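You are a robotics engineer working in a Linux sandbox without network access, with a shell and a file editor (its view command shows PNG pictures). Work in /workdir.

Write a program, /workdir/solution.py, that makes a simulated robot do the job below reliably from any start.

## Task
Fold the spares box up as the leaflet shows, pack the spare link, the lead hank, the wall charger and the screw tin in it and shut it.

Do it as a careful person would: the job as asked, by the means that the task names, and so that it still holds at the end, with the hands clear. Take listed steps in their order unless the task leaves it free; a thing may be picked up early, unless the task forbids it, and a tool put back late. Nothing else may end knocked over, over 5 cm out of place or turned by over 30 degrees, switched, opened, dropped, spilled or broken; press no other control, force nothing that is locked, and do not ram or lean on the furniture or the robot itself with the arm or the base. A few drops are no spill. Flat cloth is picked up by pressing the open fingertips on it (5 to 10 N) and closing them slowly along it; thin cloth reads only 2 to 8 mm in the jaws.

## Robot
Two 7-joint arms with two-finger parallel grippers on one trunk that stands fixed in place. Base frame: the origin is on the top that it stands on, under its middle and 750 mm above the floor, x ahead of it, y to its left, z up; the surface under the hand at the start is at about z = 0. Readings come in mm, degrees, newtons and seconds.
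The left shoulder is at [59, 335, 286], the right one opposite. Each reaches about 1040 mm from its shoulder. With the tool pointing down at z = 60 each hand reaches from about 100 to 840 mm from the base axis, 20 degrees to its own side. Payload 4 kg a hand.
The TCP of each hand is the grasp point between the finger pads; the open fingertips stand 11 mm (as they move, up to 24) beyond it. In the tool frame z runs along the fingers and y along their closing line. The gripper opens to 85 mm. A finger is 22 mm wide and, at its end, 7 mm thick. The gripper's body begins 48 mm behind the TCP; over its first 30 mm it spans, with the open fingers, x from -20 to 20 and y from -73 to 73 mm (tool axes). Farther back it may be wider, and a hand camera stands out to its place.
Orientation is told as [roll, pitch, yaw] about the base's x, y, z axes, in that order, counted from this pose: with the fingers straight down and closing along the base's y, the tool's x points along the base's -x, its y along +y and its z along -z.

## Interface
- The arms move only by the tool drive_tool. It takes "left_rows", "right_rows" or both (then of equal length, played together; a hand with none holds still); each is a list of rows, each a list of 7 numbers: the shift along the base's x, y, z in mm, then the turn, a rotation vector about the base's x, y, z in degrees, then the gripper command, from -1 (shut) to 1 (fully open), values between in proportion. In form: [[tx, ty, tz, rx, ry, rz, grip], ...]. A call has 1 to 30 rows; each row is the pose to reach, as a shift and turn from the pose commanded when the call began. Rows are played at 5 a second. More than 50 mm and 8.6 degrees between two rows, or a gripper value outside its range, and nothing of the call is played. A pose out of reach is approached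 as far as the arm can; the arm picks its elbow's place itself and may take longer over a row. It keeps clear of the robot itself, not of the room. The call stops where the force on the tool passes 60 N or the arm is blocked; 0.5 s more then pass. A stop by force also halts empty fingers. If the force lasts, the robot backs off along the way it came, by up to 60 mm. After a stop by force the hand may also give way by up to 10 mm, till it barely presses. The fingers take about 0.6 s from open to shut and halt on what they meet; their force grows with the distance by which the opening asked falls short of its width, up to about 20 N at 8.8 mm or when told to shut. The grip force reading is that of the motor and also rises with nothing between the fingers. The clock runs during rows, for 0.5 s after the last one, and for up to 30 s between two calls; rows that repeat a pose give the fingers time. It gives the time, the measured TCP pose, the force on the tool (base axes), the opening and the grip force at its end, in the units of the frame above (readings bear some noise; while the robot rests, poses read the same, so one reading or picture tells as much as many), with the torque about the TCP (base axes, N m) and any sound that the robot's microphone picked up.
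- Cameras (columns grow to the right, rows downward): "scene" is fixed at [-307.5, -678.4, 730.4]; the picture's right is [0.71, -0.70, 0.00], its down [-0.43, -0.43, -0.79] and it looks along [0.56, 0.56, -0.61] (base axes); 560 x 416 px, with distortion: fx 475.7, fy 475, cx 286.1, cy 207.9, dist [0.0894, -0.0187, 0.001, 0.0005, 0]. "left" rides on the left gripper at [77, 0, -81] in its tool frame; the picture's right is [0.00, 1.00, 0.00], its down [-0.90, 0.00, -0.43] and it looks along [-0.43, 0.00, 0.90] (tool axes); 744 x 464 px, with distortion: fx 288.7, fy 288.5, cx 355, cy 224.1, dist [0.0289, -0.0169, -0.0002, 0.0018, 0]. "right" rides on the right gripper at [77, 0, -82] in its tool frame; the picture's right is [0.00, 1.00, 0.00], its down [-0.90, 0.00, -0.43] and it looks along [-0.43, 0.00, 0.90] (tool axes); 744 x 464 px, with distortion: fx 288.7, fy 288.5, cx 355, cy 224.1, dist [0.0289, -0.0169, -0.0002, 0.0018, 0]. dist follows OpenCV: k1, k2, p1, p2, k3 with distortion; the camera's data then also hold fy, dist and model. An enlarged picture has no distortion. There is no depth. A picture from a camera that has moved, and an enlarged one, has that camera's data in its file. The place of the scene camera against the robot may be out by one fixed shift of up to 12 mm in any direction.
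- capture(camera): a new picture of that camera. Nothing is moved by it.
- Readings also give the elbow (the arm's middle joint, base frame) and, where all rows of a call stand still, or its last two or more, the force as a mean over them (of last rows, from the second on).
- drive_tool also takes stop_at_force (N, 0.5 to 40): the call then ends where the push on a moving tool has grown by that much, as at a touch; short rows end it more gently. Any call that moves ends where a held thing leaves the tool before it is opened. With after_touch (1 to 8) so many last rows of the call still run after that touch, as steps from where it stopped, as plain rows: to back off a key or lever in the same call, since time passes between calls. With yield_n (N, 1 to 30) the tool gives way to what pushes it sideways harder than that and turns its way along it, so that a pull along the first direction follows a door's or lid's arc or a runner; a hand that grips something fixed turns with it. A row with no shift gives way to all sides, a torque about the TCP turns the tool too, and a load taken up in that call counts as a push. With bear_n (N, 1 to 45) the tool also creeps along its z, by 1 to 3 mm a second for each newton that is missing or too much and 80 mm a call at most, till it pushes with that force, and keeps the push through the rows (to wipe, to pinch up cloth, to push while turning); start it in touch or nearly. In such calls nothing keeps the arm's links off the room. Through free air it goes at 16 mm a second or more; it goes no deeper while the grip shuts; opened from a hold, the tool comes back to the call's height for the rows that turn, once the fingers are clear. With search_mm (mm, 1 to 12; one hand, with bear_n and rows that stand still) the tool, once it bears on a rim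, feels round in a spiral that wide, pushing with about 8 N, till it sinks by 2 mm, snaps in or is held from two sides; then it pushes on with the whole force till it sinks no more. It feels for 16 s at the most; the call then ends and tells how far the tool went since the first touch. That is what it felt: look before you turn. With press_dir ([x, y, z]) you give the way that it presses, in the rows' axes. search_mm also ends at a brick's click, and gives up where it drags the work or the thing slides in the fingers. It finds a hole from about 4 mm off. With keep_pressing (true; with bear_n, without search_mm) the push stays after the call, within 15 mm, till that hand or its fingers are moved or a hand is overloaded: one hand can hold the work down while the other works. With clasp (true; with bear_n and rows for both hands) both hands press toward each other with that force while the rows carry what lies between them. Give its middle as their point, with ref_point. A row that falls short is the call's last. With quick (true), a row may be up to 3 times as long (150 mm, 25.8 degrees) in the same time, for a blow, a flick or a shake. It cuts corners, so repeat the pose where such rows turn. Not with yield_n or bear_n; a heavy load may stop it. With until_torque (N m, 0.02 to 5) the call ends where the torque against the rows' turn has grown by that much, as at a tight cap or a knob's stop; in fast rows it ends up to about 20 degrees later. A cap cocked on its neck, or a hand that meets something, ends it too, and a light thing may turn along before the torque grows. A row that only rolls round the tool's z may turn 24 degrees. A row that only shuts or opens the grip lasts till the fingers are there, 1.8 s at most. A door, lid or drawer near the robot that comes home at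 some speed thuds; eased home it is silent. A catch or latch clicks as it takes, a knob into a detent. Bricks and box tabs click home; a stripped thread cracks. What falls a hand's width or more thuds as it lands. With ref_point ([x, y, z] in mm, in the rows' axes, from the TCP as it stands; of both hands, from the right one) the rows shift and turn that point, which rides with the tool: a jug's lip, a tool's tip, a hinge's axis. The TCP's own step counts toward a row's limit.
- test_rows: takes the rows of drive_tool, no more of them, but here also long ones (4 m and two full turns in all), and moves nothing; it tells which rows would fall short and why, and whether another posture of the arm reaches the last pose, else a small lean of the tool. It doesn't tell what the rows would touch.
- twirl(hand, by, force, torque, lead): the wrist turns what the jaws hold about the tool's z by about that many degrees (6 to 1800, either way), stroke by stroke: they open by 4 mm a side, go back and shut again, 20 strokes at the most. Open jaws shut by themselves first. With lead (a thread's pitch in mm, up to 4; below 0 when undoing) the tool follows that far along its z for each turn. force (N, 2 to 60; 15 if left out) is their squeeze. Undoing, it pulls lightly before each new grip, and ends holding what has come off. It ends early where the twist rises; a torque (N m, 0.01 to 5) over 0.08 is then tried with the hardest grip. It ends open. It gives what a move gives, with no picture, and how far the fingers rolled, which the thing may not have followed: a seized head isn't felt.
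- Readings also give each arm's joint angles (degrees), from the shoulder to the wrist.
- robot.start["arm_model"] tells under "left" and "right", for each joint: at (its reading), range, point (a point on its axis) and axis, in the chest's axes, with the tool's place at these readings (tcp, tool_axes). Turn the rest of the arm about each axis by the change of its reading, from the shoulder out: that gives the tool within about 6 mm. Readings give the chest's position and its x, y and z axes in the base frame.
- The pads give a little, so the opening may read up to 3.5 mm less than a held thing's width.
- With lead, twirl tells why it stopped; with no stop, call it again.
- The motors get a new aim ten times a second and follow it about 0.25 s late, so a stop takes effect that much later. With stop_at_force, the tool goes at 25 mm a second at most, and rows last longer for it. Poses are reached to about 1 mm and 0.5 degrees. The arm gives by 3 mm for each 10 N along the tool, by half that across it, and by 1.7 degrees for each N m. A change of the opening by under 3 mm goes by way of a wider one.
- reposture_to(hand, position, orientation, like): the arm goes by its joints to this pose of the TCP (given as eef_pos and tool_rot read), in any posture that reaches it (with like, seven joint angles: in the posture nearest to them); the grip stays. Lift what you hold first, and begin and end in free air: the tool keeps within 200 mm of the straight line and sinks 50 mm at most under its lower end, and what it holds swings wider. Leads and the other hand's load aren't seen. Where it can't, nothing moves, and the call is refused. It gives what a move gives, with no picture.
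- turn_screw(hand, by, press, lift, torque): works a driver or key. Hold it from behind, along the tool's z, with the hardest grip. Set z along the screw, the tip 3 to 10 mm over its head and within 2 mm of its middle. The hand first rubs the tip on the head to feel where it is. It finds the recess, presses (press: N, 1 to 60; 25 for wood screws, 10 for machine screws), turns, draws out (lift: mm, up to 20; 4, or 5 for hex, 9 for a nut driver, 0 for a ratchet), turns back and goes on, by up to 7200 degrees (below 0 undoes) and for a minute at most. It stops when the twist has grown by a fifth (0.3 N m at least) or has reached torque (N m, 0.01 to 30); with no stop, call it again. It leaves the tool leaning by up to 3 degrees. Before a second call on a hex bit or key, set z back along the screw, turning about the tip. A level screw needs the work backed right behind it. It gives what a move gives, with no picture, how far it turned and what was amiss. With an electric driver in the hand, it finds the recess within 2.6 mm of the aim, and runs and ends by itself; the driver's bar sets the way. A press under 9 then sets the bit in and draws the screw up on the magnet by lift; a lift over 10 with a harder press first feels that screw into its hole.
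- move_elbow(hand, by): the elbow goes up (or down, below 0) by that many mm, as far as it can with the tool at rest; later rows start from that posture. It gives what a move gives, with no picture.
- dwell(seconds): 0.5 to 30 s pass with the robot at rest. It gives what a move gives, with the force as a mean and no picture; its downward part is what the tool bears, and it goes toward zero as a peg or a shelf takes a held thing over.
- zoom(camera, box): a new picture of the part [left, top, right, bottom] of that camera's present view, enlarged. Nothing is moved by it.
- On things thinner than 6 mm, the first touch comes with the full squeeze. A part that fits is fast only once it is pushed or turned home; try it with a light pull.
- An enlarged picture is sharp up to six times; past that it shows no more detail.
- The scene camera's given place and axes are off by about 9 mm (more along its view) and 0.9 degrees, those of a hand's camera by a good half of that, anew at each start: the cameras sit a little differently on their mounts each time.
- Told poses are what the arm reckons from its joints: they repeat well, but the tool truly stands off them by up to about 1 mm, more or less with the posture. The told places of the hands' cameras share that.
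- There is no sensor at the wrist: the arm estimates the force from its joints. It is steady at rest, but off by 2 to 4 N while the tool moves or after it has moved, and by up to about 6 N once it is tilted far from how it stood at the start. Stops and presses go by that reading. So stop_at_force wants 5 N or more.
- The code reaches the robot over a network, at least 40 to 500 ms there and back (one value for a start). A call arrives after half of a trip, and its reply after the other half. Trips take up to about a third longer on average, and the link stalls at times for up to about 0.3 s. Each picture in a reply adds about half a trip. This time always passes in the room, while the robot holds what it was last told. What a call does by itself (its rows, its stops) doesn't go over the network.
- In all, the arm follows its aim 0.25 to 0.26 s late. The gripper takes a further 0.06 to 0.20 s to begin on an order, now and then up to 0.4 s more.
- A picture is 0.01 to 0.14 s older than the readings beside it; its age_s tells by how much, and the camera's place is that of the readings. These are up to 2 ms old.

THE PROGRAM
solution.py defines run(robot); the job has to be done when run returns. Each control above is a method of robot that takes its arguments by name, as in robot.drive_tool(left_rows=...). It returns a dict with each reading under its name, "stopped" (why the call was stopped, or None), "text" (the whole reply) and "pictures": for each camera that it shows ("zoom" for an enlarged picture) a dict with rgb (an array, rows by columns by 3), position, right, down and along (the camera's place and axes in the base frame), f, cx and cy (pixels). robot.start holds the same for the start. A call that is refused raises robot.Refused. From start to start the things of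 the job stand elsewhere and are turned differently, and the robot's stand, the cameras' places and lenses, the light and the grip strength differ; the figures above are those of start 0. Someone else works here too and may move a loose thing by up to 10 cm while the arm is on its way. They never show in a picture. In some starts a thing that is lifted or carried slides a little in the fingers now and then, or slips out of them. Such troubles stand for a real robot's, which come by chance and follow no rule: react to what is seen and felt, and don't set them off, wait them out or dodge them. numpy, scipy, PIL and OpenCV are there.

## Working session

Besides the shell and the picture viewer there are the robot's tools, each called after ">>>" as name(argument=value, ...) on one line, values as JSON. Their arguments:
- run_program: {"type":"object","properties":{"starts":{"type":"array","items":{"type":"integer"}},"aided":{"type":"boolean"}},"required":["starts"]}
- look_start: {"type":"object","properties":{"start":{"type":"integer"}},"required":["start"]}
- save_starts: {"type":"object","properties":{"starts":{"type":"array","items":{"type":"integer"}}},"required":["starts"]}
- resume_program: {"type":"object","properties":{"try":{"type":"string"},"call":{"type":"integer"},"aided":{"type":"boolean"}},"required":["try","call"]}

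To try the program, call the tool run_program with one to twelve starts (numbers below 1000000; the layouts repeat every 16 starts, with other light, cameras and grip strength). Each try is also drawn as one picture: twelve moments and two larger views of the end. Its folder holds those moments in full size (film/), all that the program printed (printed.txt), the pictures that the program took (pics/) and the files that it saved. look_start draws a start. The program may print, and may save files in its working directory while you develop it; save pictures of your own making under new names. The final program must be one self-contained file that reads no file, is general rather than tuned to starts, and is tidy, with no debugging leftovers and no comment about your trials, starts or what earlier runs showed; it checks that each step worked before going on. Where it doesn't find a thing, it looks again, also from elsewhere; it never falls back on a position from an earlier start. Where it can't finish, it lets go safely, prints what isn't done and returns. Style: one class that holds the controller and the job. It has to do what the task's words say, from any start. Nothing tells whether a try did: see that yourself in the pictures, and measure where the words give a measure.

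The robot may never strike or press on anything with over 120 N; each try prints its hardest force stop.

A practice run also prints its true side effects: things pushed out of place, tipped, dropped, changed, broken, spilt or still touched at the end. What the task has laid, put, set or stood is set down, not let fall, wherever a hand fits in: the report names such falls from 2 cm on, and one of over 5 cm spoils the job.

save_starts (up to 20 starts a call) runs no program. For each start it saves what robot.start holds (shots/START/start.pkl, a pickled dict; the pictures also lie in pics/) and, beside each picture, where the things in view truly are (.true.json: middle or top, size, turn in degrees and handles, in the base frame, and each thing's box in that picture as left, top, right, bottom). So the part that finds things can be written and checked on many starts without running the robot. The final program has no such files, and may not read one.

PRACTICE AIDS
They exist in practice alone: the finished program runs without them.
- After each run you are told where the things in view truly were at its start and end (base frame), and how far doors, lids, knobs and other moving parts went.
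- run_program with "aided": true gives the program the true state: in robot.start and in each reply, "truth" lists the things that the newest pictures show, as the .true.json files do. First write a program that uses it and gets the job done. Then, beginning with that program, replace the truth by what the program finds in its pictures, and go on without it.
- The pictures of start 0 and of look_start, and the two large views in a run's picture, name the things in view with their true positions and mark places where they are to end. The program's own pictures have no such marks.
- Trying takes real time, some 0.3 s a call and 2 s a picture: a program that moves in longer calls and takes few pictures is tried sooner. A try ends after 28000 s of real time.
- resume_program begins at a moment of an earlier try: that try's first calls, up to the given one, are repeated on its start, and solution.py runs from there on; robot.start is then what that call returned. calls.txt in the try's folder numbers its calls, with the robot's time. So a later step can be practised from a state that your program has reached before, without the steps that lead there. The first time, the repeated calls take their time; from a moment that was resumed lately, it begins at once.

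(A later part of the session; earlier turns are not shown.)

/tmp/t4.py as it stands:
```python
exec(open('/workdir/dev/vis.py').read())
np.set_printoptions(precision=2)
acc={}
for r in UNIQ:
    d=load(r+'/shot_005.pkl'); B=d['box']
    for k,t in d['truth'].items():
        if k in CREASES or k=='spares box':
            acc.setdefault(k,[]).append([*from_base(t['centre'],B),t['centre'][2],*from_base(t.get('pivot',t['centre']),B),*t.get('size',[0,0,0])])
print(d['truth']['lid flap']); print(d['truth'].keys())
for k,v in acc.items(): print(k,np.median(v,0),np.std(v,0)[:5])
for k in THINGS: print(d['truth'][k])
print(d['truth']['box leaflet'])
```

```bash
cd /workdir; cat src/d_ops.py src/e_things.py
```

```text
    # ------------------------------------------------------------------ the strokes of each fold

    @staticmethod
    def across(crease, out, camera):
        """A maker of poses whose outer pad (or inner one) is x outside a crease and z above the table."""
        out = np.array(out, float)
        yaw = np.degrees(np.arctan2(out[1], out[0])) + 90 * camera

        def at(x, z, opening=60, lean=4.8, pad=1):
            return tip_pose([*(crease + x * out), z], yaw, lean * out, opening, pad * out)
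        return at

    @staticmethod
    def prise(at, width, bite, attempt):
        """Strokes that press a pad on a panel's edge and take it up by friction, half way."""
        low = -2 - attempt
        return [[at(width + 6, z) for z in (9, 3, low, low)] + [at(width + x, low + min(x, 0) / 15) for x in np.linspace(3, -bite, 7)],
                [at((width - bite) * cos(a), (width - 3) * sin(a) + np.interp(a, (0, 20), (low, -0.8)) - bite / 15)
                 for a in (4, 10, 17, 24, 31, 38, 45)]]

    def panel_work(self, creases, out, width, r, most, bite, attempt, spots, outcome):
        """Prise a panel up, get under it and bend it far over, so that it springs back to upright."""
        ways = []
        for (rank, crease), camera in itertools.product(enumerate(creases), (1, -1)):
            at = self.across(crease, out, camera)

            def over(a):
                push = np.interp(a, (most - 25, most), (0, 7))
                return at(r * cos(a) + 1.5 * sin(a), 1.5 + r * sin(a) - 1.5 * cos(a) - push, 46)

            ways.append((rank, [
                *self.prise(at, width, bite + 2 * attempt, attempt),
                [at(0.8 * width, 0.45 * width), at(width + 4, 8), at(width + 5, 3, 46), at(width + 5, 2, 46)],
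                [at(width * cos(a) - 2, max(2, width * sin(a) - 11), 46) for a in range(20, 81, 10)] + [at(1.5, r - 2, 46)],
                [*map(over, np.linspace(100, most - 28, 4)), *[over(most - a) for a in (20, 13, 6, 0, 0, 0)]],
                [*map(over, np.linspace(most - 15, 90, 5)), at(12, r, 46), at(14, r + 22, 46)]]))
        return Work(ways, holds_at(spots), outcome)

    def side_work(self, name, attempt=0):
        side = SIGN[name]
        return self.panel_work([(u, side * SIDE) for u in (45, 20, -20, -45)], (0, side), WALL, 33, 168, 14, attempt,
                               [(u, -side * 50, CARD) for u in (-20, 0, 20)],
                               {f'{name} side': 82, f'{name} front ear': -37, f'{name} back ear': -37})

    def wing_work(self, name, attempt):
        side = SIGN[name]
        return self.panel_work([(u, side * WING) for u in (176, 160)], (0, side), WING_WIDTH, 21, 102, 15, attempt,
                               [(u, -side * 50, CARD) for u in (165, 185)], {f'{name} lid wing': 46})

    def flap_work(self, attempt):
        return self.panel_work([(END + WALL + LID, v) for v in (30, -30, 50, -50)], (1, 0), FLAP_WIDTH, 22.5, 175, 24, attempt,
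                               [(160, v, CARD) for v in (-50, -25, 0, 25, 50)], {'lid flap': 90})

    def ear_work(self, side, end):
        """Sweep an ear round, right up to the side, so that it springs back to square.

        The pad starts low and rises as it goes: else the side tips in and the ear digs into the card."""
        most = 160 if end > 0 else 152
        start = self.angles[ear_name(side, end)] - 16
        keys = np.array([(-62, 25, 41, 8), (-30, 28, 22, 8), (0, 40, 1, 9), (30, 39, -15, 14), (60, 28, -27, 20), (90, 13, -32, 24)])
        ways = []
        for tilt, yaw in itertools.product(((0, 3), (0, -3), (0, -8), (9, -6), (-9, -6), (14, -9), (-14, -9)), (0, 180)):
            def at(along, out, z, opening):
                return tip_pose([end * (EAR + along), side * (99 + out), z], yaw, (tilt[0], side * tilt[1]), opening, (0, side))

            def pad(a):
                return at(*[np.interp(a, keys[:, 0], keys[:, k]) for k in (1, 2, 3)], 36)

            def shut(a):
                return at(35 * cos(a), 1 - 35 * sin(a), 24, 0)

            ways.append((0.4 * abs(tilt[0]) - 0.5 * tilt[1], [
                [*map(pad, np.linspace(start, 90, 11)), *map(shut, (68, 68, *np.linspace(80, most, 6)))],
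                [*map(shut, range(most, 34, -20))]]))
        return Work(ways, holds_at([(u, -side * v, CARD) for u in (0, 25, -25) for v in (45, 62)]), {ear_name(side, end): 86})

    def front_work(self, strokes, places, outcome):
        ways = [(0, strokes(self.across((-END, side * v), (-1, 0), camera)))
                for v, side, camera in itertools.product(places, (1, -1), (1, -1))]
        return Work(ways, holds_at([(u, v, CARD) for u in (0, 18) for v in (0, -25, 25, -55, 55)]), outcome)

    def curl_work(self, attempt):
        """Fold the inner wall flat onto the front wall, so that it springs back to a right angle.

        Pushing along the inner wall as it rises makes its own crease give way, not the wall top's."""
        def strokes(at):
            return [self.prise(at, FRONT_WIDTH, 16, attempt)[0],
                    [at(x, z, 60, lean) for x, z, lean in ((63.5, 1, 4.5), (63, 3.5, 3), (62.5, 6.5, 0))],
                    [at(x, z, 60, lean) for x, z, lean in ((61.5, 9, -3), (60, 12, -6))],
                    [at(x, z, 60, lean) for x, z, lean in ((58, 15, -9), (55.5, 18, -12))],
                    [at(x, z, 60, lean) for x, z, lean in ((53, 21, -14), (50, 23.5, -14))],
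                    [at(x, z, 60, lean) for x, z, lean in ((46, 26, -14), (42, 27, -14))],
                    [at(x, z, 60, lean) for x, z, lean in ((58, 24, -7), (74, 16, 0), (82, 10, 0))],
                    [at(*p, 60, 0) for p in ((72, 10), (66, 13), (61, 18), (56, 24), (51, 27))],
                    [at(*p, 60, 0) for p in ((46, 28), (40, 27), (34, 25))],
                    [at(*p, 60, 0) for p in ((29, 22), (25, 18), (22, 13))],
                    [at(*p, 60, 0) for p in ((20, 9), (19, 6))],
                    [at(*p, 60, 0) for p in ((21, 15), (28, 30), (42, 34), (56, 34))]]
        return self.front_work(strokes, (32, 22, 10), {'front wall': 0, 'wall top': 3, 'inner wall': 80})

    def roll_work(self, attempt):
        """Raise the front wall, roll the inner wall over the ears and pinch the two together."""
        width = WALL + 6 * cos(self.angles['wall top'])

        def strokes(at):
            return [[at(width + 10, 20, 68), at(width + 10, 5, 68), *self.prise(at, width, 11, attempt)[0][3:]],
                    self.prise(at, width, 11, attempt)[1],
                    [at(x, z, 60, lean) for x, z, lean in ((20, 28, 7), (15, 31, 9), (11, 34, 12), (8, 37, 15), (5, 39, 18),
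                                                           (3, 41, 20), (1, 42, 22), (-1, 42.5, 23))],
                    [at(-1, 42.5, opening, 23) for opening in (55, 50, 45, 40, 36, 32, 29, 29, 29)],
                    [at(*p) for p in ((0, 40, 29, 21), (1, 37, 29, 18), (2, 34, 29, 14), (2, 32, 29, 9))],
                    [at(*p) for p in ((2, 30, 29, 4), (2, 27, 29, 0), (2, 24, 29, 0), (2, 21, 29, 0))],
                    [at(*p, 0) for p in ((2, 18, 26), (2, 15, 23), (2, 13, 19), (2, 12, 16))],
                    [at(2, 12, 12, 0), at(1, 12, 8, 0)],
                    [at(-4.5, 12, 0, 0)] * 3]
        presses = [tip_pose([-END, side * v, RIM], yaw, (0, side * lean))
                   for side, v, yaw, lean in itertools.product((1, -1), (50, 70, 80), range(0, 360, 90), (0, 7, 14, -7))]
        return self.front_work(strokes, (45, 34, 56), TRAY)._replace(presses=np.array(presses))

    def press_tabs(self, hand, press):
        """While one hand pinches the front wall, the other presses on its top till the tabs click."""
        for _ in range(3):
            if self.state[hand + '_gripper_width'] > 13:
                self.go(hand, [self.aim[hand]] * 6)
        if not 4 < self.state[hand + '_gripper_width'] < 22:
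            raise Trouble('the inner wall has not rolled over')
        presser = OTHER[hand]
        u, v = from_base(self.measured(hand), self.box)
        press = placed(presser, changed(press, x=u + 2), self.box)
        self.travel(presser, changed(press, z=press[2] + 12))
        self.heard = ''
        self.go(presser, [changed(press, z=press[2] + dz) for dz in (4, 0, -4, -8)])
        pinch = self.aim[hand]
        for force in (42, 48, 51, 51, 51):
            if self.heard.count('click') < 2:
                self.bear(presser, force)
                self.go(hand, [changed(pinch, opening=self.state[hand + '_gripper_width'] + 3)] * 2)
                self.go(hand, [pinch, pinch, changed(pinch, z=pinch[2] - 4)])
        if self.heard.count('click') < 2:
            raise Trouble('the tabs have not clicked')
        top = placed(hand, tip_pose([u, v, RIM], pinch[3] - self.box[2]), self.box)
        self.go(hand, [changed(pinch, opening=24)] * 2 + [changed(top, z=top[2] + 10, opening=w) for w in (24, 0, 0)])
        self.go(hand, [changed(top, z=top[2] + dz) for dz in (3, -2, -6, -9, -9, 0, 10)])

    @staticmethod
    def on_lid(slope, wall, along=LID, inward=-CARD / 2):
        """A point of the lid, as its distance beyond the back crease and its height."""
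        return spin((WALL, 0), wall) + spin((along, inward), slope) + (0, CARD / 2)

    def lift_work(self, attempt):
        """Pinch the flap and swing the lid up, so that the back wall's crease is the first to give way."""
        start, bent = self.angles['back wall'], self.angles['lid']
        ways = []
        for v, camera in itertools.product((30, -30, 55, -55), (1, -1)):
            at = self.across((END, v), (1, 0), camera)

            def held(wall, opening=0, above=0):
                return at(*self.on_lid(wall + bent, wall, LID + 1, 11 + above), opening, max(-wall - bent, -36), 0)

            ways.append((0, [[held(start, 30, 30), held(start, 30), held(start, 14), *[held(start)] * 3],
                             [held(wall) for wall in np.linspace(start, 68 + 8 * attempt, 16)],
                             [held(wall) for wall in range(62, 25, -6)],
                             [held(26, 20), held(26, 36), held(26, 36, 30)]]))
        return Work(ways, holds_at([(-END + 2, v, RIM) for v in (80, -80, 55, -55)]), {'back wall': 22, 'lid': 2})

    def raise_work(self, attempt):
        """Push the lifted lid upright from behind; it springs back half way."""
        start, bent = self.angles['back wall'], self.angles['lid']
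        ways = []
        for v in (0, 30, -30):
            def at(wall, behind=0):
                x, z = self.on_lid(wall + bent, wall)
                return tip_pose([END + x + FINGER / 2 + behind, v, max(z - 36, 6)], 0)

            ways.append((abs(v) / 4, [[at(start, 14), *map(at, np.linspace(start, 90, 16))], [*map(at, range(82, 41, -8)), at(42, 6)]]))
        return Work(ways, holds_at([(-END + 2, v, RIM) for v in (80, -80, 55, -55)]), {'back wall': 37, 'lid': 2})

    def tuck_work(self):
        """Push the lid up and over, then bring it down with both hands, each with a finger outside a wing.

        The wings spring outward against the sides, and that is what holds the lid down."""
        bent = self.angles['lid']
        start = self.angles['back wall'] + bent

        def at(side, slope, squeeze=0, behind=0, above=0):
            wall = min(slope - bent, 90)
            x, z = self.on_lid(slope, wall, 87) if slope > 90 else self.on_lid(slope, wall) - (0, np.interp(slope, (30, 90), (50, 36)))
            along, inward = np.array([[cos(slope), 0, sin(slope)], [-sin(slope), 0, cos(slope)]])
            reach = np.interp(slope, (70, 120, 152, 168), (0, 1, 1, 0))
            jaw = reach * (16 * along + (13.5 + 3 * squeeze) * inward) + [0, side * (60 - 19 * squeeze), 0]   # from pad to pad
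            opening = 63.5 - 16.5 * squeeze
            tilt = np.interp(slope, (70, 120, 130, 148), (0, 22, 22, 13))
            across = side * jaw / np.linalg.norm(jaw)
            wide = np.cross(across, [-sin(tilt), 0, -cos(tilt)])
            axes = np.column_stack([wide, across, np.cross(wide, across)])
            axes /= np.linalg.norm(axes, axis=0)
            ahead, back = np.array([[edge, -side * opening / 2, tip_length(opening)] for edge in (11, -11)]) @ axes.T
            tcp = [END + x + behind, side * 47, max(z, 4) + above] - ahead - inward * max((back - ahead) @ inward, 0)
            return np.array([*tcp, *yaw_and_lean(axes), opening])

        ways = [(0, [[at(side, start, behind=16), *[at(side, slope) for slope in np.linspace(start, 130, 22)]]]) for side in (1, -1)]
        together = {hand: [[at(side, 130, behind=6, above=6), at(side, 130)],
                           [at(side, 130, squeeze) for squeeze in (0.2, 0.4, 0.6, 0.8, 1, 1, 1)],
                           [at(side, slope, 1) for slope in range(132, 153, 2)],
                           [at(side, 152, squeeze) for squeeze in (0.8, 0.6, 0.4, 0.2, 0, 0)],
                           [at(side, slope) for slope in (155, 158, 161, 164, 164)],
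                           [at(side, 164, above=above) for above in (2, 4, 7, 10, 14, 18, 24, 40)]] for hand, side in SIGN.items()}
        swept = [(END + x, v, z, 0) for slope in range(90, 135, 7) for width in (0, 26) for v in np.linspace(-85, 85, 18)
                 for x, z in [self.on_lid(slope, 90, *spin((width, 0), self.angles['lid flap']) + (LID, 0))]]
        holds = [tip_pose([-END - 1.5, v, RIM], 0, (-6, 0)) for v in (60, -60, 76, -76)]
        return Work(ways, np.array(holds), {**SHUT, 'lid': 72}, [swept], together=together)

    def join_in(self, holder, strokes):
        """The hand that held the box down goes to the lid, and both make their strokes together."""
        first = placed(holder, strokes[holder][0], self.box)
        self.let_go(holder)
        self.go(holder, [changed(self.aim[holder], z=self.height), changed(first[0], z=self.height), *first])
        for k in range(1, len(strokes[holder])):
            if self.drive({hand: placed(hand, strokes[hand][k], self.box) for hand in HANDS}, stop_at_force=25):
                raise Trouble('the wings have met the sides')

    def close_work(self):
        """Press the lid home. The flap slides down the fingers that hold the front wall, and so gets behind it."""
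        start = self.angles['back wall'] + self.angles['lid']
        ways = []
        for v, yaw in itertools.product((50, -50, 30, -30), (0, 180)):
            def at(slope, above=0, wall=90):
                x, z = self.on_lid(slope, wall, 74)
                return tip_pose([END + x - FINGER / 2, v, z + above], yaw)

            ways.append((0.05 * (50 - abs(v)), [
                [at(min(start, 170), 14), *map(at, np.linspace(min(start, 170), 173, 9))],
                [*map(at, (175, 177, 179)), *[at(180, -push, 93) for push in (1, 2.5, 2.5, 2.5)]],
                [at(180, above, 93) for above in (-1, 1, 3, 6, 20)]]))
        holds = [tip_pose([-END, v, RIM], 0) for v in (60, -60, 72, -72)]
        return Work(ways, np.array(holds), SHUT, None, alone=2)

    # ------------------------------------------------------------------ carrying the things

    def plan_carry(self, name, goals):
        """The best (hand, poses, width) to take a thing to one of the goals (x, y, angle, z), or None."""
        length, width, height = THINGS[name][0]
        start = self.things[name]
        others = [thing_balls(other, pose) for other, pose in self.things.items() if other != name]
        near, tall = [*others, self.box_balls(0)], self.box_balls(CARRY_Z - 2)
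        if length == width:
            grips = [(0, a, width) for a in range(0, 360, 30)]
        elif length < 60:
            grips = [(0, a, length if a % 180 else width) for a in range(0, 360, 90)]
        else:
            grips = [(u, a, width) for a in (0, 180) for u in (0, 14, -14)]
        leans = [*[(a, 0) for a in (0, 10, -10, 20, -20, 26, -26, 32, -32)],
                 *itertools.product((0,), (7, -7, 14, -14, 21, -21)), *itertools.product((12, -12, 24, -24), (12, -12, 21, -21))]
        options = []
        for hand, (u, a, span), lean in itertools.product(HANDS, grips, leans):
            rise = span / 2 * abs(sin(lean[1]))     # of the upper fingertip over the middle
            z = max(height / 4, 4 + rise) + 0.1 * abs(lean[0])
            if z + rise > height - 5:
                continue
            grip = tip_pose([u, 0, z], a, spin(lean, a), span)
            take = placed(hand, grip, start)
            room = self.clearance(hand, [changed(take, opening=span + 16, z=z) for z in (take[2], 140)], near)
            cost = 0.3 * abs(lean[0]) + 0.7 * abs(lean[1]) + 0.3 * abs(u) + 0.01 * np.linalg.norm(self.home(hand)[:2] - take[:2])
            cost += 0.3 * (span - width) + 12 * sum(hand == other and np.abs(take - pose)[3:6].max() < 13 for other, pose in self.shunned)
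            if room > -4:
                options.append((min(room, 12) - cost, cost, room, hand, grip, take, span, a))
        best, top = None, -np.inf
        for bound, cost, room, hand, grip, take, span, a in sorted(options, key=lambda option: -option[0]):
            if bound <= top:
                break
            room = min(room, *[from_pole(hand, changed(take, z=z)) - 12 for z in (take[2], TRAVEL_Z)])
            for goal, flip in itertools.product(goals if room > -4 else (), (0, 180)):
                if bound <= top:
                    break
                end = np.array([*goal[:2], goal[2] + flip - (a if length == width else 0)])
                put = placed(hand, grip, end) + [0, 0, goal[3] - 1, 0, 0, 0, 0]
                up, over = (changed(pose, z=take[2] + CARRY_Z) for pose in (take, put))
                beside = to_base([from_base(put, self.box)[0], np.sign(from_base(take, self.box)[1]) * 165], self.box)
                ways = [[up, over]] + [[up, changed(pose, x=beside[0], y=beside[1]), over] for pose in (over, up)]
                for way in ways:
                    path = in_steps(up, way, 25)
                    for pose in path:       # the lean turns with the hand, so that the thing stays level
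                        pose[4:6] = spin(take[4:6], pose[3] - take[3])
                    load = np.vstack([thing_balls(name, (*pose[:2], start[2] + pose[3] - take[3]), CARRY_Z) for pose in path])
                    least = min(room, self.clearance(hand, [*path, put], [tall]), gaps(load, tall),
                                self.clearance(hand, [changed(put, opening=span + 10)], others) + 6,
                                self.free_room(load))
                    score = min(least, 12) - cost - 0.01 * abs(put[3] - take[3]) - 0.5 * (len(way) - 2)
                    if least > -4 and score > top:
                        best, top = (hand, np.array([take, *path, put]), span), score
        return best

    def carry(self, name, goals):
        """Take a thing and set it down at one of the goals, or else where it can be taken anew."""
        if name not in self.things:
            raise Trouble(f'the {name} is not to be seen')
        for _ in range(4):
            plan = self.plan_carry(name, goals) or self.plan_carry(name, self.free_spots(name, [self.box]))
            if plan is None:
                raise Trouble(f'no hand can carry the {name}')
            hand, path, span = plan
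            self.shunned.append((hand, path[0].copy()))
            self.make_way(hand, path)
            self.travel(hand, changed(path[0], z=120, opening=span + 16))
            before, pose = self.things[name], seek_thing([self.view(hand)], name, self.things[name][:2], (110, 110))
            if pose is not None and np.linalg.norm(pose[:2] - before[:2]) < 3.5 and abs(wrap(pose[2] - before[2], 180)) < 5:
                break
            self.shunned.pop()
            if pose is None:
                raise Trouble(f'the {name} is no longer where it was seen')
            self.things[name] = pose
        else:
            raise Trouble(f'the {name} does not stay where it was seen')
        take = changed(path[0], opening=span + 16)
        self.go(hand, [changed(take, z=take[2] + 26)])
        if self.go(hand, [take], stop_at_force=15):
            raise Trouble(f'a finger has met something beside the {name}')
        path[:, 6] = 0
        self.go(hand, [path[0]] * 4)
        held = self.state[hand + '_gripper_width']
        if not 0.6 * span < held < span + 6:
            self.go(hand, [take] * 3)
            raise Trouble(f'the hand has missed the {name}')
        self.load = hand
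        self.go(hand, path[1:-1], 25, carrying=True)
        if abs(self.state[hand + '_gripper_width'] - held) > 6:
            raise Slipped(f'the {name} has slipped')
        self.go(hand, [changed(path[-1], z=path[-1, 2] + 24)], carrying=True)
        self.set_down(hand, path[-1, 2])
        self.shunned = []
        self.go_home(hand)

    def set_down(self, hand, z):
        """Lower what the hand holds until it stands, then let go of it."""
        self.go(hand, [changed(self.aim[hand], z=z)], carrying=True, stop_at_force=10)
        self.load = None
        self.go(hand, [changed(self.aim[hand], opening=min(self.state[hand + '_gripper_width'] + 11, 85))] * 3)

    def free_spots(self, name, boxes):
        """Places on the table for a thing, nearest first, that leave room for the box at these poses."""
        card = np.vstack([to_base(self.footprint(), box) for box in (*boxes, self.box)])
        taken = np.vstack([np.column_stack([card, np.full((len(card), 2), (10, 0))]),
                           *[thing_balls(*item) for item in self.things.items()]])
        spots = []
        for spot in itertools.product(range(150, int(self.edge_x) - 70, 25), range(-300, 301, 15), (0, 90), [0]):
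            body = thing_balls(name, spot)
            if gaps(body, taken) > 35 and np.abs(body[:, 1] - boxes[-1][1]).min() > 200 and self.box_room(body[:, :2], np.zeros(3)) > 60:
                spots.append(spot)
        return sorted(spots, key=lambda spot: np.linalg.norm(self.things[name][:2] - spot[:2]))[:16]

    def clear_table(self, boxes, balls=None):
        """Lay aside what is in the way of the box at these poses, or of the fingers. True if there was any."""
        card = np.vstack([to_base(self.footprint(), box) for box in boxes])
        zone = np.column_stack([card, np.full((len(card), 2), (10, 0))])
        for name, pose in self.things.items():
            body = thing_balls(name, pose)
            if name not in self.packed and (gaps(body, zone) < 3 or (balls is not None and gaps(body, balls) < 0)):
                self.carry(name, self.free_spots(name, boxes))
                return True
        return False
```

```bash
cd /workdir; cat src/f_look.py src/g_job.py src/z_dev.py; cat sm.sh mk2.sh src/t4.py
```

```text
    # ------------------------------------------------------------------ looking

    def to_view(self, hand, picture):
        if hand not in self.tints:
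            self.tints[hand] = table_tint(picture['rgb'])
        at_home = np.abs(self.aim[hand] - self.home(hand)).max() < 2
        return remounted(make_view(hand, picture, self.tints[hand]), self.mounts[hand] + at_home * self.home_errors[hand])

    def view(self, hand):
        return self.to_view(hand, self.robot.capture(camera=hand)['pictures'][hand])

    def views_from(self, place):
        for hand in HANDS:
            self.travel(hand, self.home(hand, place))
        return [self.view(hand) for hand in HANDS]

    def box_view(self, view):
        """A view enlarged round the box."""
        raised_lid = [(END, side * SIDE, WALL + LID) for side in (1, -1) if 'lid' in self.loose]
        pixels = project(view, to_base(np.vstack([*panels(self.angles), *panels({**self.angles, **self.hoped}), *raised_lid]), self.box))
        part = np.clip([pixels.min(0) - 20, pixels.max(0) + 20], 0, view.white.shape[::-1])
        return self.to_view(view.hand, self.robot.zoom(camera=view.hand, box=part.astype(int).ravel().tolist())['pictures']['zoom'])

    def survey(self):
        """Find the blank, the end of the table and the leaflet, and learn how the cameras sit."""
        farthest = max(self.aim[hand][0] for hand in HANDS)
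        for hand in HANDS:
            self.go(hand, [changed(self.aim[hand], z=max(self.aim[hand][2], HOME[2]))])
        self.go_home()
        views = []
        for place in LOOKOUTS:
            views += self.views_from(place)
            box, _, errors = fit_card(views, seek_box(views, self.angles, range(-180, 180, 4)), self.angles, (16, 12, 8, 5, 3), shift=5)
            if len(views) > 2 and card_score([remounted(view, errors[view.hand]) for view in views], box, self.angles).mean() > 0.4:
                break
        else:
            raise Trouble('the flat blank is not to be seen')
        self.box = box
        self.see_room(views, farthest)
        self.calibrate()
        self.see_room([remounted(view, self.mounts[view.hand]) for view in views], farthest)

    def see_room(self, views, farthest):
        """A wall stands at the table's end, unless a hand has been beyond it."""
        self.edge_x = seek_edge(views[:2], self.box)
        self.wall_x = self.edge_x + 6 if self.edge_x > farthest else np.inf
        self.leaflet = seek_leaflet(views, self.box, self.edge_x)

    def calibrate(self):
        """Close views of the blank from three sides tell its pose and the errors of the cameras' mounts.
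        What is left of the errors at the waiting places is told by a view of it from there."""
        views = []
        for hand, yaw in itertools.product(HANDS, (0, 120, 240)):
            poses = np.array([(x, self.box[1] + y, 190, SIGN[hand] * yaw, 0, 0, 0) for y in (0, 30, -30, 60, -60) for x in (200, 230, 170)])
            rooms = np.minimum(self.room(hand, poses), 20)
            if rooms.max() > 5:
                self.make_way(hand, [poses[rooms.argmax()]])
                self.travel(hand, poses[rooms.argmax()])
                views.append(self.view(hand))
        self.box, _, self.mounts = fit_card(views, self.box, self.angles, (24, 16, 12, 8, 8, 5, 5, 3, 3), shift=5)
        self.go_home()
        views = [self.box_view(view) for view in self.views_from(HOME)]
        self.home_errors = fit_card(views, self.box, self.angles, (12, 8, 5, 3, 3), slip=0, shift=3)[2]

    def see(self):
        """Look at the box and at the things that are not packed, unless nothing has moved since the last look."""
        self.go_home()
        if self.state is not self.seen:
            views = self.views_from(HOME)
            self.see_box(views)
            self.see_things(views)
            self.go_home()
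            self.seen = self.state

    def see_box(self, views):
        """Seek the box where it was, then all over the table, then from elsewhere."""
        box, angles, fit = read_box([self.box_view(view) for view in views], self.box, self.angles, self.hoped, self.loose)
        for place in LOOKOUTS:
            if fit < 0.45:
                views = self.views_from(place)
                rough = seek_box(views, self.angles, self.box[2] + np.arange(-60, 61, 4))
                other = read_box(views, rough, self.angles, self.hoped, self.loose)
                box, angles, fit = other if other[2] > fit + 0.1 else (box, angles, fit)
        if fit < 0.25:
            raise Trouble('the box is not to be seen')
        self.box, self.angles, self.hoped = box, angles, {}

    def see_things(self, views):
        """Seek the things that are not packed; those that do not show are sought from elsewhere."""
        self.things = {name: self.things[name] for name in self.packed}
        for place in LOOKOUTS:
            missing = [name for name in THINGS if name not in self.things]
            views = self.views_from(place) if missing and place is not HOME else views
            found = {name: seek_thing(views, name, *WORK_AREA) for name in missing}
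            self.things.update({name: pose for name, pose in found.items() if pose is not None})

    def check_box(self, hand):
        """With a hand over the box, make sure that it still lies where it was seen."""
        if card_score([self.view(hand)], self.box, self.angles, reach=12).mean() < 0.22:
            raise Trouble('the box has moved')

    # ------------------------------------------------------------------ the job

    def back_off(self):
        """After trouble: put down what is held, free the fingers and take both hands away."""
        widths = {hand: self.state[hand + '_gripper_width'] for hand in HANDS}
        if self.load and widths[self.load] > 1:
            try:
                self.set_down(self.load, 10)
            except Slipped:
                pass
        for hand in sorted(HANDS, key=widths.get, reverse=True):    # a hand that holds the box down leaves last
            if self.aim[hand][2] < self.height + 40 and widths[hand] > 1:
                on_card = not self.load and self.box is not None and outside(self.aim[hand], self.box, (400, 2 * SIDE + 40)) < 0
                self.go(hand, [changed(self.measured(hand), opening=min(widths[hand] + (36 if on_card else 11), 85))] * 4)
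            if self.aim[hand][2] < self.height + 40:
                self.go(hand, [changed(self.aim[hand], z=max(self.aim[hand][2] + 30, self.height))])
        self.load = None
        self.go_home()

    def until(self, what, done, act, tries=5):
        """Look, and act until the look shows that the step is done."""
        troubled = False
        for attempt in range(tries + 1):
            try:
                if troubled:
                    self.back_off()
                troubled = False
                self.see()
                if done():
                    return
                if attempt < tries:
                    act(attempt)
            except Trouble as trouble:
                print(f'While trying to {what}: {trouble}.')
                troubled = True
        raise Trouble(f'could not {what}')

    def stage(self, x, facing=0):
        """The box pose to start from when a place for some work is sought."""
        y = 35.0
        if self.leaflet is not None and self.leaflet[0] > 0:
            near = np.abs(self.leaflet[1]) - LEAFLET[1] / 2
            y = -np.sign(self.leaflet[1]) * max(y, 180 - near)
        return np.array([min(x, self.wall_x - 268), y, facing], float)

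    def fold(self, name, least, work, wanted):
        """Work on a crease until it stays bent by an angle."""
        def act(attempt):
            for side in SIDES if name == 'front wall' else ():      # the sides must stand square for the roll
                self.move_box(self.box, [side])
                self.see()
            self.perform(work(attempt), wanted)

        self.until(f'fold the {name}', lambda: self.angles[name] + (name == 'inner wall') * self.angles['wall top'] >= least, act)

    def fold_tray(self):
        self.see()
        wanted = self.stage(222, 0 if abs(wrap(self.box[2])) < 90 else 180)
        order = sorted(SIDES, key=lambda name: not self.cast(self.choices(self.side_work(name)), self.box, 2))
        for name in order:
            self.fold(f'{name} side', 74, lambda attempt: self.side_work(name, attempt), wanted)
        for name in order[::-1]:
            self.fold(f'{name} back ear', 80, lambda _: self.ear_work(SIGN[name], 1), wanted)
            self.fold(f'{name} front ear', 55, lambda _: self.ear_work(SIGN[name], -1), wanted)
        self.fold('inner wall', 55, self.curl_work, wanted)
        self.fold('front wall', 84, self.roll_work, wanted)
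        self.angles.update(TRAY)
        self.loose.clear()

    def fold_lid(self):
        wanted = self.stage(min(160, self.edge_x - 208))
        for name in SIDES:
            self.fold(f'{name} lid wing', 35, lambda attempt: self.wing_work(name, attempt), wanted)
        self.fold('lid flap', 60, self.flap_work, wanted)

    def pack(self):
        for name in THINGS:
            self.until(f'pack the {name}', lambda: name in self.things and self.fits(name, self.things[name], 0),
                       lambda _: self.carry(name, self.places_in_box(name)), 8)
            self.packed.append(name)

    def fits(self, name, pose, margin):
        """Whether a thing at this pose lies in the tray, clear of its walls and of what is packed."""
        balls = thing_balls(name, pose)
        inside = (np.abs(from_base(balls, self.box) - (2, 0)) + balls[:, 3:] < (END - 2 - margin, SIDE - margin)).all()
        return inside and all(gaps(balls, thing_balls(other, self.things[other])) > margin - 8 for other in self.packed)

    def places_in_box(self, name):
        """A thing's own place in the box or, if something has come to lie there, the nearest free ones."""
        own = THINGS[name][1]
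        places = sorted(itertools.product(range(-34, 40, 8), range(-70, 71, 10), (0, 90)), key=lambda place: np.hypot(*np.subtract(place, own)[:2]))
        goals = [(*to_base(place[:2], self.box), self.box[2] + place[2], CARD) for place in (own, *places)]
        return goals[:1] if self.fits(name, goals[0], 4) else [goal for goal in goals if self.fits(name, goal, 9)][:12]

    def shut(self):
        def slope():
            return self.angles['back wall'] + self.angles['lid']

        def act(_):
            if slope() > 140:
                self.perform(self.close_work(), self.stage(215))
                self.state = self.robot.dwell(seconds=8)      # a lid that will not stay down rises meanwhile
            else:
                self.perform(self.tuck_work(), self.stage(215))

        self.fold('back wall', 12, self.lift_work, self.stage(175))
        self.height = TRAVEL_Z + 65
        self.fold('back wall', 29, self.raise_work, self.stage(165))
        self.until('shut the lid', lambda: self.angles['back wall'] > 83 and slope() > 176, act, 8)

    def do(self):
        """Do the whole job, or let go and tell what is left."""
        steps = [('find the box', self.survey), ('fold the tray', self.fold_tray), ("fold the lid's wings and flap", self.fold_lid),
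                 ('pack the things', self.pack), ('shut the box', self.shut)]
        try:
            while steps:
                steps[0][1]()
                steps.pop(0)
            print('The box is folded, packed and shut.')
        except Trouble as trouble:
            print(f'Giving up: {trouble}. Not done: {", ".join(step for step, _ in steps)}.')
            with contextlib.suppress(Trouble):
                self.back_off()


def run(robot):
    BoxJob(robot).do()


import builtins, time
def print(*a):
    with open('log.txt','a') as f: builtins.print(*a,file=f)
np.set_printoptions(suppress=True,precision=1,linewidth=200)
SHORT={'left side':'SL','right side':'SR','left front ear':'eLF','right front ear':'eRF','left back ear':'eLB','right back ear':'eRB','front wall':'h1','wall top':'h2','inner wall':'h3','back wall':'BW','lid':'lid','lid flap':'flap','left lid wing':'WL','right lid wing':'WR'}
class Dev(BoxJob):
    verbose=True; spy=False
    def __init__(s,robot):
        s.calls=0; super().__init__(Counter(robot,s)); s.truth={}; s.last={}; s.note(s.state); s.infold=False
    def resume(s,yaws,openings=(0,0)):
        for h,y,w in zip(HANDS,yaws,openings): s.aim[h][3]=y; s.aim[h]=s.measured(h); s.aim[h][6]=w
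    def note(s,r):
        s.now=set()
        for t in r.get('truth') or []: n=t['name'].replace('spares box ',''); s.truth[n]=t; s.now.add(n)
        if 'lid' in s.now and 'back wall' not in s.now and s.box is not None and 'pivot' in s.truth['lid']:
            p=s.truth['lid']['pivot']; B=s.true_box(); b=np.degrees(np.arctan2(p[2]-1.5,from_base(p,s.box if B is None else B)[0]-END))
            if p[2]>3: s.truth['back wall']=dict(s.truth.get('back wall',{}),now=round(b,1)); s.now.add('BWx')
    def true_box(s):
        L={'spares box':(0,0),'back wall':(66.6,0),'front wall':(-66.6,0),'left side':(0,96.45),'right side':(0,-96.45)}
        for n,q,par in (('lid',(104.5,0),['back wall']),('lid flap',(227.5,0),['back wall','lid'])):
            if all(k in s.truth and abs(s.truth[k]['now'])<2 for k in par): L[n]=q
        ks=[k for k in L if k in s.now]
        if len(ks)<2: return None
        A=np.array([L[k] for k in ks],float); P=np.array([s.truth[k].get('pivot',s.truth[k]['centre'])[:2] for k in ks])
        a=np.degrees(np.angle((((P-P.mean(0))@[1,1j])*np.conj((A-A.mean(0))@[1,1j])).sum()))
        return np.array([*(P.mean(0)-spin(A.mean(0),a)),a])
    def go(s,hand,poses,step=35.,**o):
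        n=len(s.heard)
        try: return super().go(hand,poses,step,**o)
        finally:
            r=s.state; s.note(r); now=s.now
            if s.spy and r[hand+'_eef_pos'][2]<200 and abs(r[hand+'_eef_pos'][2]-140)>2: s.note(s.robot.capture(camera='scene')); s.now|=now
            a={SHORT[k]:s.truth[k]['now'] for k in s.truth if k in SHORT}
            ch=' '.join('%s=%.0f'%(k,v) for k,v in sorted(a.items()) if abs(v-s.last.get(k,0))>1.9 and not s.last.__setitem__(k,v))
            b=s.true_box()
            if b is not None and not np.allclose(s.last.get('box',0),b,atol=1.5): s.last['box']=b; ch+=' box'+str(b)
            m=s.measured(hand); B=s.box if s.box is not None else np.zeros(3)
            g=lambda v:'('+','.join('%.0f'%x for x in v)+')'
            F=np.array(r[hand+'_wrist_force']); e=m[:3]-s.aim[hand][:3]
            if s.verbose and (m[2]<240 or ch or r['stopped']): print('%4.0f %s p%s e%s F%s w%.0f g%.0f'%(r['time'],hand[0],g([*from_base(m,B),m[2]]),g([*spin(e[:2],-B[2]),e[2]]),g([*spin(F[:2],-B[2]),F[2]]),r[hand+'_gripper_width'],r[hand+'_grip_force']),(r['stopped'] or '')[:70],s.heard[n:],'>>',ch)
    def drive(s,paths,**o):
        if len(paths)==1: return super().drive(paths,**o)
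        try: return super().drive(paths,**o)
        finally:
            r=s.state; s.note(r)
            if s.spy: s.snap((20,0,50),70); s.note(s.robot.capture(camera='scene'))
            a={SHORT[k]:s.truth[k]['now'] for k in s.truth if k in SHORT}
            ch=' '.join('%s=%.0f'%(k,v) for k,v in sorted(a.items()) if abs(v-s.last.get(k,0))>.9 and not s.last.__setitem__(k,v))
            g=lambda v:'('+','.join('%.0f'%x for x in v)+')'; B=s.box
            print('%4.0f'%r['time'],*['%s p%s F%s'%(h[0],g([*from_base(s.measured(h),B),s.measured(h)[2]]),g(r[h+'_wrist_force'])) for h in HANDS],(r['stopped'] or '')[:70],[l for l in r['text'].splitlines() if l.startswith('heard')],'>>',ch,s.true_box())
    def swing(s,hand,pose):
        t=s.state['time']; a=s.aim[hand]
        try: ok=super().swing(hand,pose)
        except Trouble: print(s.state['text']); raise
        s.note(s.state)
        print('%4.0f %s swing'%(s.state['time'],hand[0]),ok,a[:4],'->',pose[:6],'dt %.1f'%(s.state['time']-t),'e',(s.measured(hand)-pose)[:6],'dq',(s.state[hand+'_joint angles']-posture(hand,pose)).round())
        return ok
    def back_off(s):
        print(s.state['text']); super().back_off()
    def set_up(s,work,wanted):
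        t=time.process_time(); c=super().set_up(work,wanted)
        print('  cast',c[0],'start',c[1][0][0],'hold',c[2],'press',c[3],'box',s.box,'cpu %.1f'%(time.process_time()-t)); return c
    def move_box(s,goal,*a):
        print('  move box',s.box,'->',goal,*a); return super().move_box(goal,*a)
    def snap(s,p=(0,0,20),r=160):
        cam=s.robot.capture(camera='scene')['pictures']['scene']; d=to_base(p,s.box)-cam['position']
        u,v=[cam['f']*(d@cam[k])/(d@cam['along'])+cam[c] for k,c in (('right','cx'),('down','cy'))]
        s.robot.zoom(camera='scene',box=[int(max(u-r*.7,0)),int(max(v-r*.6,0)),int(u+r*.7),int(v+r*.4)])
    def until(s,what,*a):
        print('==',what,'call',s.calls); s.spy=False; return super().until(what,*a)
    def plan_carry(s,name,goals):
        t=time.process_time(); p=super().plan_carry(name,goals)
        print('  carry',name,s.things[name],p and (p[0],p[1][0],p[1][-1]),'cpu %.1f'%(time.process_time()-t)); return p
    def logsee(s,views,fit=None):
        b=s.true_box(); a={SHORT[k]:(s.angles[k],s.truth[k]['now']) for k in CREASES if k in s.truth}
        print('  seen',s.box,'err',None if b is None else wrap(s.box-b),'q %.2f'%card_score(views,s.box,s.angles).mean(),' '.join('%s=%.0f/%.0f'%(k,*v) for k,v in a.items() if max(map(abs,v))>2))
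    def view(s,hand):
        r=s.robot.capture(camera=hand); s.note(r); return s.to_view(hand,r['pictures'][hand])
    def see_box(s,views):
        super().see_box(views); s.logsee(views)
    def see_things(s,views):
        super().see_things(views)
        e={n:np.array([*(p[:2]-s.truth[n]['centre'][:2]),wrap(p[2]-s.truth[n]['yaw'],180)*(n!='screw tin')]) for n,p in s.things.items() if n in s.truth and n not in s.packed}
        bad={n:v for n,v in e.items() if np.abs(v).max()>3.5}; miss=[n for n in THINGS if n not in s.things]
        if bad or miss: print('  THINGS',bad,'missing',miss)
    def survey(s):
        super().survey(); b=s.true_box()
        print('survey',s.box,'err',None if b is None else wrap(s.box-b),'edge',s.edge_x,s.wall_x,'leaflet',s.leaflet,s.truth.get('box leaflet',{}).get('centre'),s.mounts,s.home_errors,'call',s.calls)
class Counter:
    def __init__(s,robot,owner): s.r=robot; s.o=owner; s.start=robot.start; s.Refused=robot.Refused
    def __getattr__(s,n):
        f=getattr(s.r,n)
        def g(*a,**k):
            s.o.calls+=1
            try: return f(*a,**k)
            except s.Refused as e: print('REFUSED',n,e); raise
        return g
#!/bin/bash
# summary of a run number
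for d in /workdir/runs/$1_start*; do echo -n "#### ${d##*_}: "; grep -E "^==|While|GAVE|END|REFUSED|click|Traceback|Error" $d/log.txt $d/printed.txt -h | cut -c1-110 | sed -E 's/ call [0-9]+//; s/== (fold|pack) the //; s/.*click.*/CLICK/; s/While trying to [a-z ]*: /!/; s/\{.*//' | uniq -c | sed -E 's/^ *1 //; s/^ *//' | tr '\n' '|' | sed -E 's/(left|right) (side|back ear|front ear|lid wing)\|/./g' | cut -c1-700; echo; done
#!/bin/bash
cd /workdir/src; cat [a-y]_*.py z_dev.py "$@" > ../solution.py; python3 -m pyflakes ../solution.py 2>/dev/null | head
def run(robot):
    c=Dev(robot); c.do()
    c.state=c.robot.dwell(seconds=20); c.note(c.robot.capture(camera='scene'))
    print('END calls',c.calls,c.state['time'],'cpu %.0f'%time.process_time(),{k:c.truth.get(k,{}).get('now') for k in ('lid','back wall','lid flap','left lid wing','right lid wing')})
```

```bash
cd /workdir; for s in 32 33 34 35 36 41 42 43; do echo "## $s"; grep -E "^survey|THINGS|has moved|no longer" runs/076_start$s/log.txt | cut -c1-260; done; echo; grep -n -A200 "== pack the wall charger" runs/076_start32/log.txt | cut -c1-220 | head -80
```

```text
## 32
survey [168.3  -8.3   3.9] err [-0.6 -0.2  0.3] edge 486.0 492.0 leaflet [ 350.1 -420.2  358. ] [352.0, -423.0, 133.0] {'left': array([ 0.6,  4. ,  1.9,  0.5,  0.2, -0. ]), 'right': array([-3.3,  4.5, -4.6,  0.4, -0.1,  0. ])} {'left': array([-1. , -0.5,  1. ,
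## 33
survey [193.8  45.3  -0.4] err [-0.8  0.9 -0.1] edge 480.0 486.0 leaflet [ 338.1 -306.2  358. ] [340.0, -305.0, 133.0] {'left': array([ 2.6,  2.3,  2.1, -0.1,  0.2, -0.1]), 'right': array([-3.5,  7.9, -9.8,  0.3,  0.1,  0.2])} {'left': array([-0. ,  0.7,  0.3,
## 34
survey [ 160.7   -2.3 -179.5] err [-0.1  0.5 -0.2] edge 342.0 inf leaflet [-107.1  402.2  178. ] None {'left': array([ 1.2,  3.7,  4.8,  0.3, -0. ,  0.4]), 'right': array([ 2.3,  1.3,  7.8,  0.1,  0.3, -0.3])} {'left': array([ 0.5,  1.2,  0.5,  0.1,  0.1, -0. 
## 35
survey [166.3 -22.  175.8] err [-0.1 -1.   0.2] edge 342.0 inf leaflet [-116.9  337.8  184. ] [-113.0, 340.0, 133.0] {'left': array([ 3.4,  4.3,  0.6,  0.2, -0.3, -0. ]), 'right': array([-1.6, -3.5, -1.1,  0. ,  0.2, -0.1])} {'left': array([-0.9, -1.1,  0.7, -
## 36
survey [197.6  -6.9 -11.8] err [0.6 0.3 0.2] edge 486.0 492.0 leaflet [ 355.8 -398.5    8. ] [357.0, -409.0, 133.0] {'left': array([ 0.5,  0.1,  2.2, -0.1, -0. ,  0.3]), 'right': array([-3.6, -1.3, -0.1,  0.2,  0. , -0.3])} {'left': array([ 0. ,  0.5,  0.4, -0
## 41
survey [199.5 -16.   -6.1] err [-0.3 -0.  -0.2] edge 484.0 490.0 leaflet [ 368.9 -373.8    4. ] [368.0, -372.0, 133.0] {'left': array([ 2.6, -1.1, -7.7, -0.2, -0.4, -0.4]), 'right': array([-0.6, -1.8, -0.6, -0.2,  0.2,  0.4])} {'left': array([-0.3,  1.2,  0.8,
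  THINGS {'lead hank': array([-1., -4.,  2.])} missing []
  THINGS {'lead hank': array([-1., -4.,  2.])} missing []
## 42
survey [ 136.1   -2.6 -178. ] err [-0.1 -0.4  0.2] edge 342.0 inf leaflet [-138.5  372.   180. ] None {'left': array([ 4.4, -3.3,  3.7, -0.5, -0.2, -0.1]), 'right': array([ 0.4, -4.5,  1.3, -0.2,  0. ,  0. ])} {'left': array([-0.4, -0.5,  0.5,  0. ,  0.1, -0.1
## 43
survey [145.7  15.8   7.4] err [-0.8  1.   0.1] edge 484.0 490.0 leaflet [ 357.6 -399.2  356. ] [360.0, -403.0, 133.0] {'left': array([ 2.1,  5.2, -7.7,  0.1, -0.3,  0.3]), 'right': array([ 3.3,  5.8,  3.3, -0.1,  0.3, -0.3])} {'left': array([-0.1,  0.2,  0.3,

348:== pack the wall charger call 409
349-  carry wall charger [  31 -215  114] ('left', array([  41.7, -210.3,   27.4,  204. ,   29.2,   13. ,   44. ]), array([156.2, -26. ,  29.4, 183.6,  31.9,   2. ,  44. ])) cpu 0.2
350-1005 r swing True [ 210. -190.  330.   -0.] -> [ 300. -300.  350.  -30.    0.   -0.] dt 4.9 e [-0.2 -0.3 -0.3  0.2 -0.  -0.1] dq [ 1. -0.  1.  0.  0.  0.  0.]
351-1018 l swing True [210. 190. 330.   0.] -> [  41.7 -210.3  140.   204.    29.2   13. ] dt 12.6 e [ 0.6 -0.  -0.4 -0.3  0.2 -0.1] dq [ 0.  1.  1. -1. -0.  0.  1.]
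352-1019 l p(-127,-229,120) e(-0,-0,-0) F(-0,1,0) w60 g0   >> 
353-1021 l p(-127,-229,54) e(-0,-1,0) F(-0,2,1) w60 g0   >> 
354-1023 l p(-128,-229,27) e(-0,0,-0) F(-1,0,2) w60 g0   >> 
355-1025 l p(-127,-229,27) e(-0,0,-0) F(-1,1,2) w0 g24   >> 
356-1026 l p(-127,-229,27) e(-0,0,-0) F(-0,0,2) w60 g0   >> 
357-While trying to pack the wall charger: the hand has missed the wall charger.
358-time: 1026.5
359-left_eef_pos: [41.4, -210.1, 27.1]
360-left_tool_rot: [0.0, -32.1, -155.8]
361-left_wrist_force: [-0.3, 0.2, 1.7]
362-left_mean force: [-0.78, 0.34, 2.0]
363-left_wrist_torque: [0.13, -0.26, 0.13]
364-left_gripper_width: 60.5
365-left_grip_force: 0.0
366-left_joint angles: [58.5, 53.8, -25.6, 96.9, -23.5, 29.7, -77.4]
367-left_elbow: [241.9, 45.0, 537.0]
368-right_eef_pos: [299.6, -299.9, 349.6]
369-right_tool_rot: [0.0, 0.0, -29.7]
370-right_wrist_force: [0.3, -1.2, -4.3]
371-right_mean force: [0.65, -1.25, -4.33]
372-right_wrist_torque: [0.06, 0.25, 0.0]
373-right_gripper_width: 0.0
374-right_grip_force: 24.2
375-right_joint angles: [8.5, -9.6, 1.3, 107.2, 0.3, 82.4, 143.0]
376-right_elbow: [-8.9, -345.9, 701.0]
377-left joints allow a turn about the tool's z of: [330.0, -130.0]
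378-chest position: [-0.0, 0.1, 285.7]
379-chest axes: [[1.0, 0.0, 0.0], [0.0, 1.0, 0.0], [0.0, 0.0, 1.0]]
380-1028 l p(-127,-228,27) e(0,0,0) F(-0,-0,2) w71 g0   >> 
381-1030 l p(-128,-228,141) e(-0,1,1) F(-1,1,0) w72 g0   >> 
382-1042 l swing True [  41.4 -210.1  140.   204.2] -> [210. 190. 330.   0.  12.   0.] dt 12.6 e [ 0.3 -0.1 -0.1  0.3  0.2  0.1] dq [-0.  0.  0. -0. -0.  0.  0.]
383-1046 r swing True [ 300. -300.  350.  -30.] -> [ 210. -190.  330.   -0.   12.   -0.] dt 2.0 e [-0.6  0.3  0.   0.1  0.  -0.2] dq [-1. -0. -1.  0. -0. -0.  1.]
384-  seen [154.1  26.1   3.6] err [-0.8 -0.1  0.1] q 0.93 h1=90/89 h2=90/88 h3=90/91 flap=92/91 SL=90/89 eLF=90/90 eLB=90/90 WL=46/46 SR=90/90 eRF=90/90 eRB=90/90 WR=45/46
385-  carry wall charger [  -3 -268  122] None cpu 0.2
386-  carry wall charger [  -3 -268  122] None cpu 0.2
387-While trying to pack the wall charger: no hand can carry the wall charger.
388-time: 1045.9
389-left_eef_pos: [210.2, 189.9, 329.9]
390-left_tool_rot: [0.0, 12.2, -0.1]
391-left_wrist_force: [0.2, 0.7, -1.8]
392-left_wrist_torque: [-0.05, -0.16, 0.14]
393-left_gripper_width: 0.0
394-left_grip_force: 24.1
395-left_joint angles: [33.0, -6.7, 0.2, 109.8, -6.5, 87.2, 148.3]
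396-left_elbow: [21.8, 361.0, 704.0]
397-right_eef_pos: [209.4, -189.7, 330.0]
398-right_tool_rot: [0.2, 12.0, 0.1]
399-right_wrist_force: [1.8, -0.9, -3.3]
400-right_wrist_torque: [0.12, 0.41, -0.28]
401-right_gripper_width: 0.0
402-right_grip_force: 24.3
403-right_joint angles: [31.7, -7.0, -1.0, 110.0, -6.7, 87.0, 148.4]
404-right_elbow: [18.9, -361.0, 702.9]
405-chest position: [-0.0, 0.1, 285.7]
406-chest axes: [[1.0, 0.0, 0.0], [0.0, 1.0, 0.0], [0.0, 0.0, 1.0]]
407-  carry wall charger [  -3 -268  122] None cpu 0.2
408-  carry wall charger [  -3 -268  122] None cpu 0.2
409-While trying to pack the wall charger: no hand can carry the wall charger.
410-time: 1045.9
411-left_eef_pos: [210.2, 189.9, 329.9]
412-left_tool_rot: [0.0, 12.2, -0.1]
413-left_wrist_force: [0.2, 0.7, -1.8]
414-left_wrist_torque: [-0.05, -0.16, 0.14]
415-left_gripper_width: 0.0
416-left_grip_force: 24.1
417-left_joint angles: [33.0, -6.7, 0.2, 109.8, -6.5, 87.2, 148.3]
418-left_elbow: [21.8, 361.0, 704.0]
419-right_eef_pos: [209.4, -189.7, 330.0]
420-right_tool_rot: [0.2, 12.0, 0.1]
421-right_wrist_force: [1.8, -0.9, -3.3]
422-right_wrist_torque: [0.12, 0.41, -0.28]
423-right_gripper_width: 0.0
424-right_grip_force: 24.3
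425-right_joint angles: [31.7, -7.0, -1.0, 110.0, -6.7, 87.0, 148.4]
426-right_elbow: [18.9, -361.0, 702.9]
427-chest position: [-0.0, 0.1, 285.7]
```

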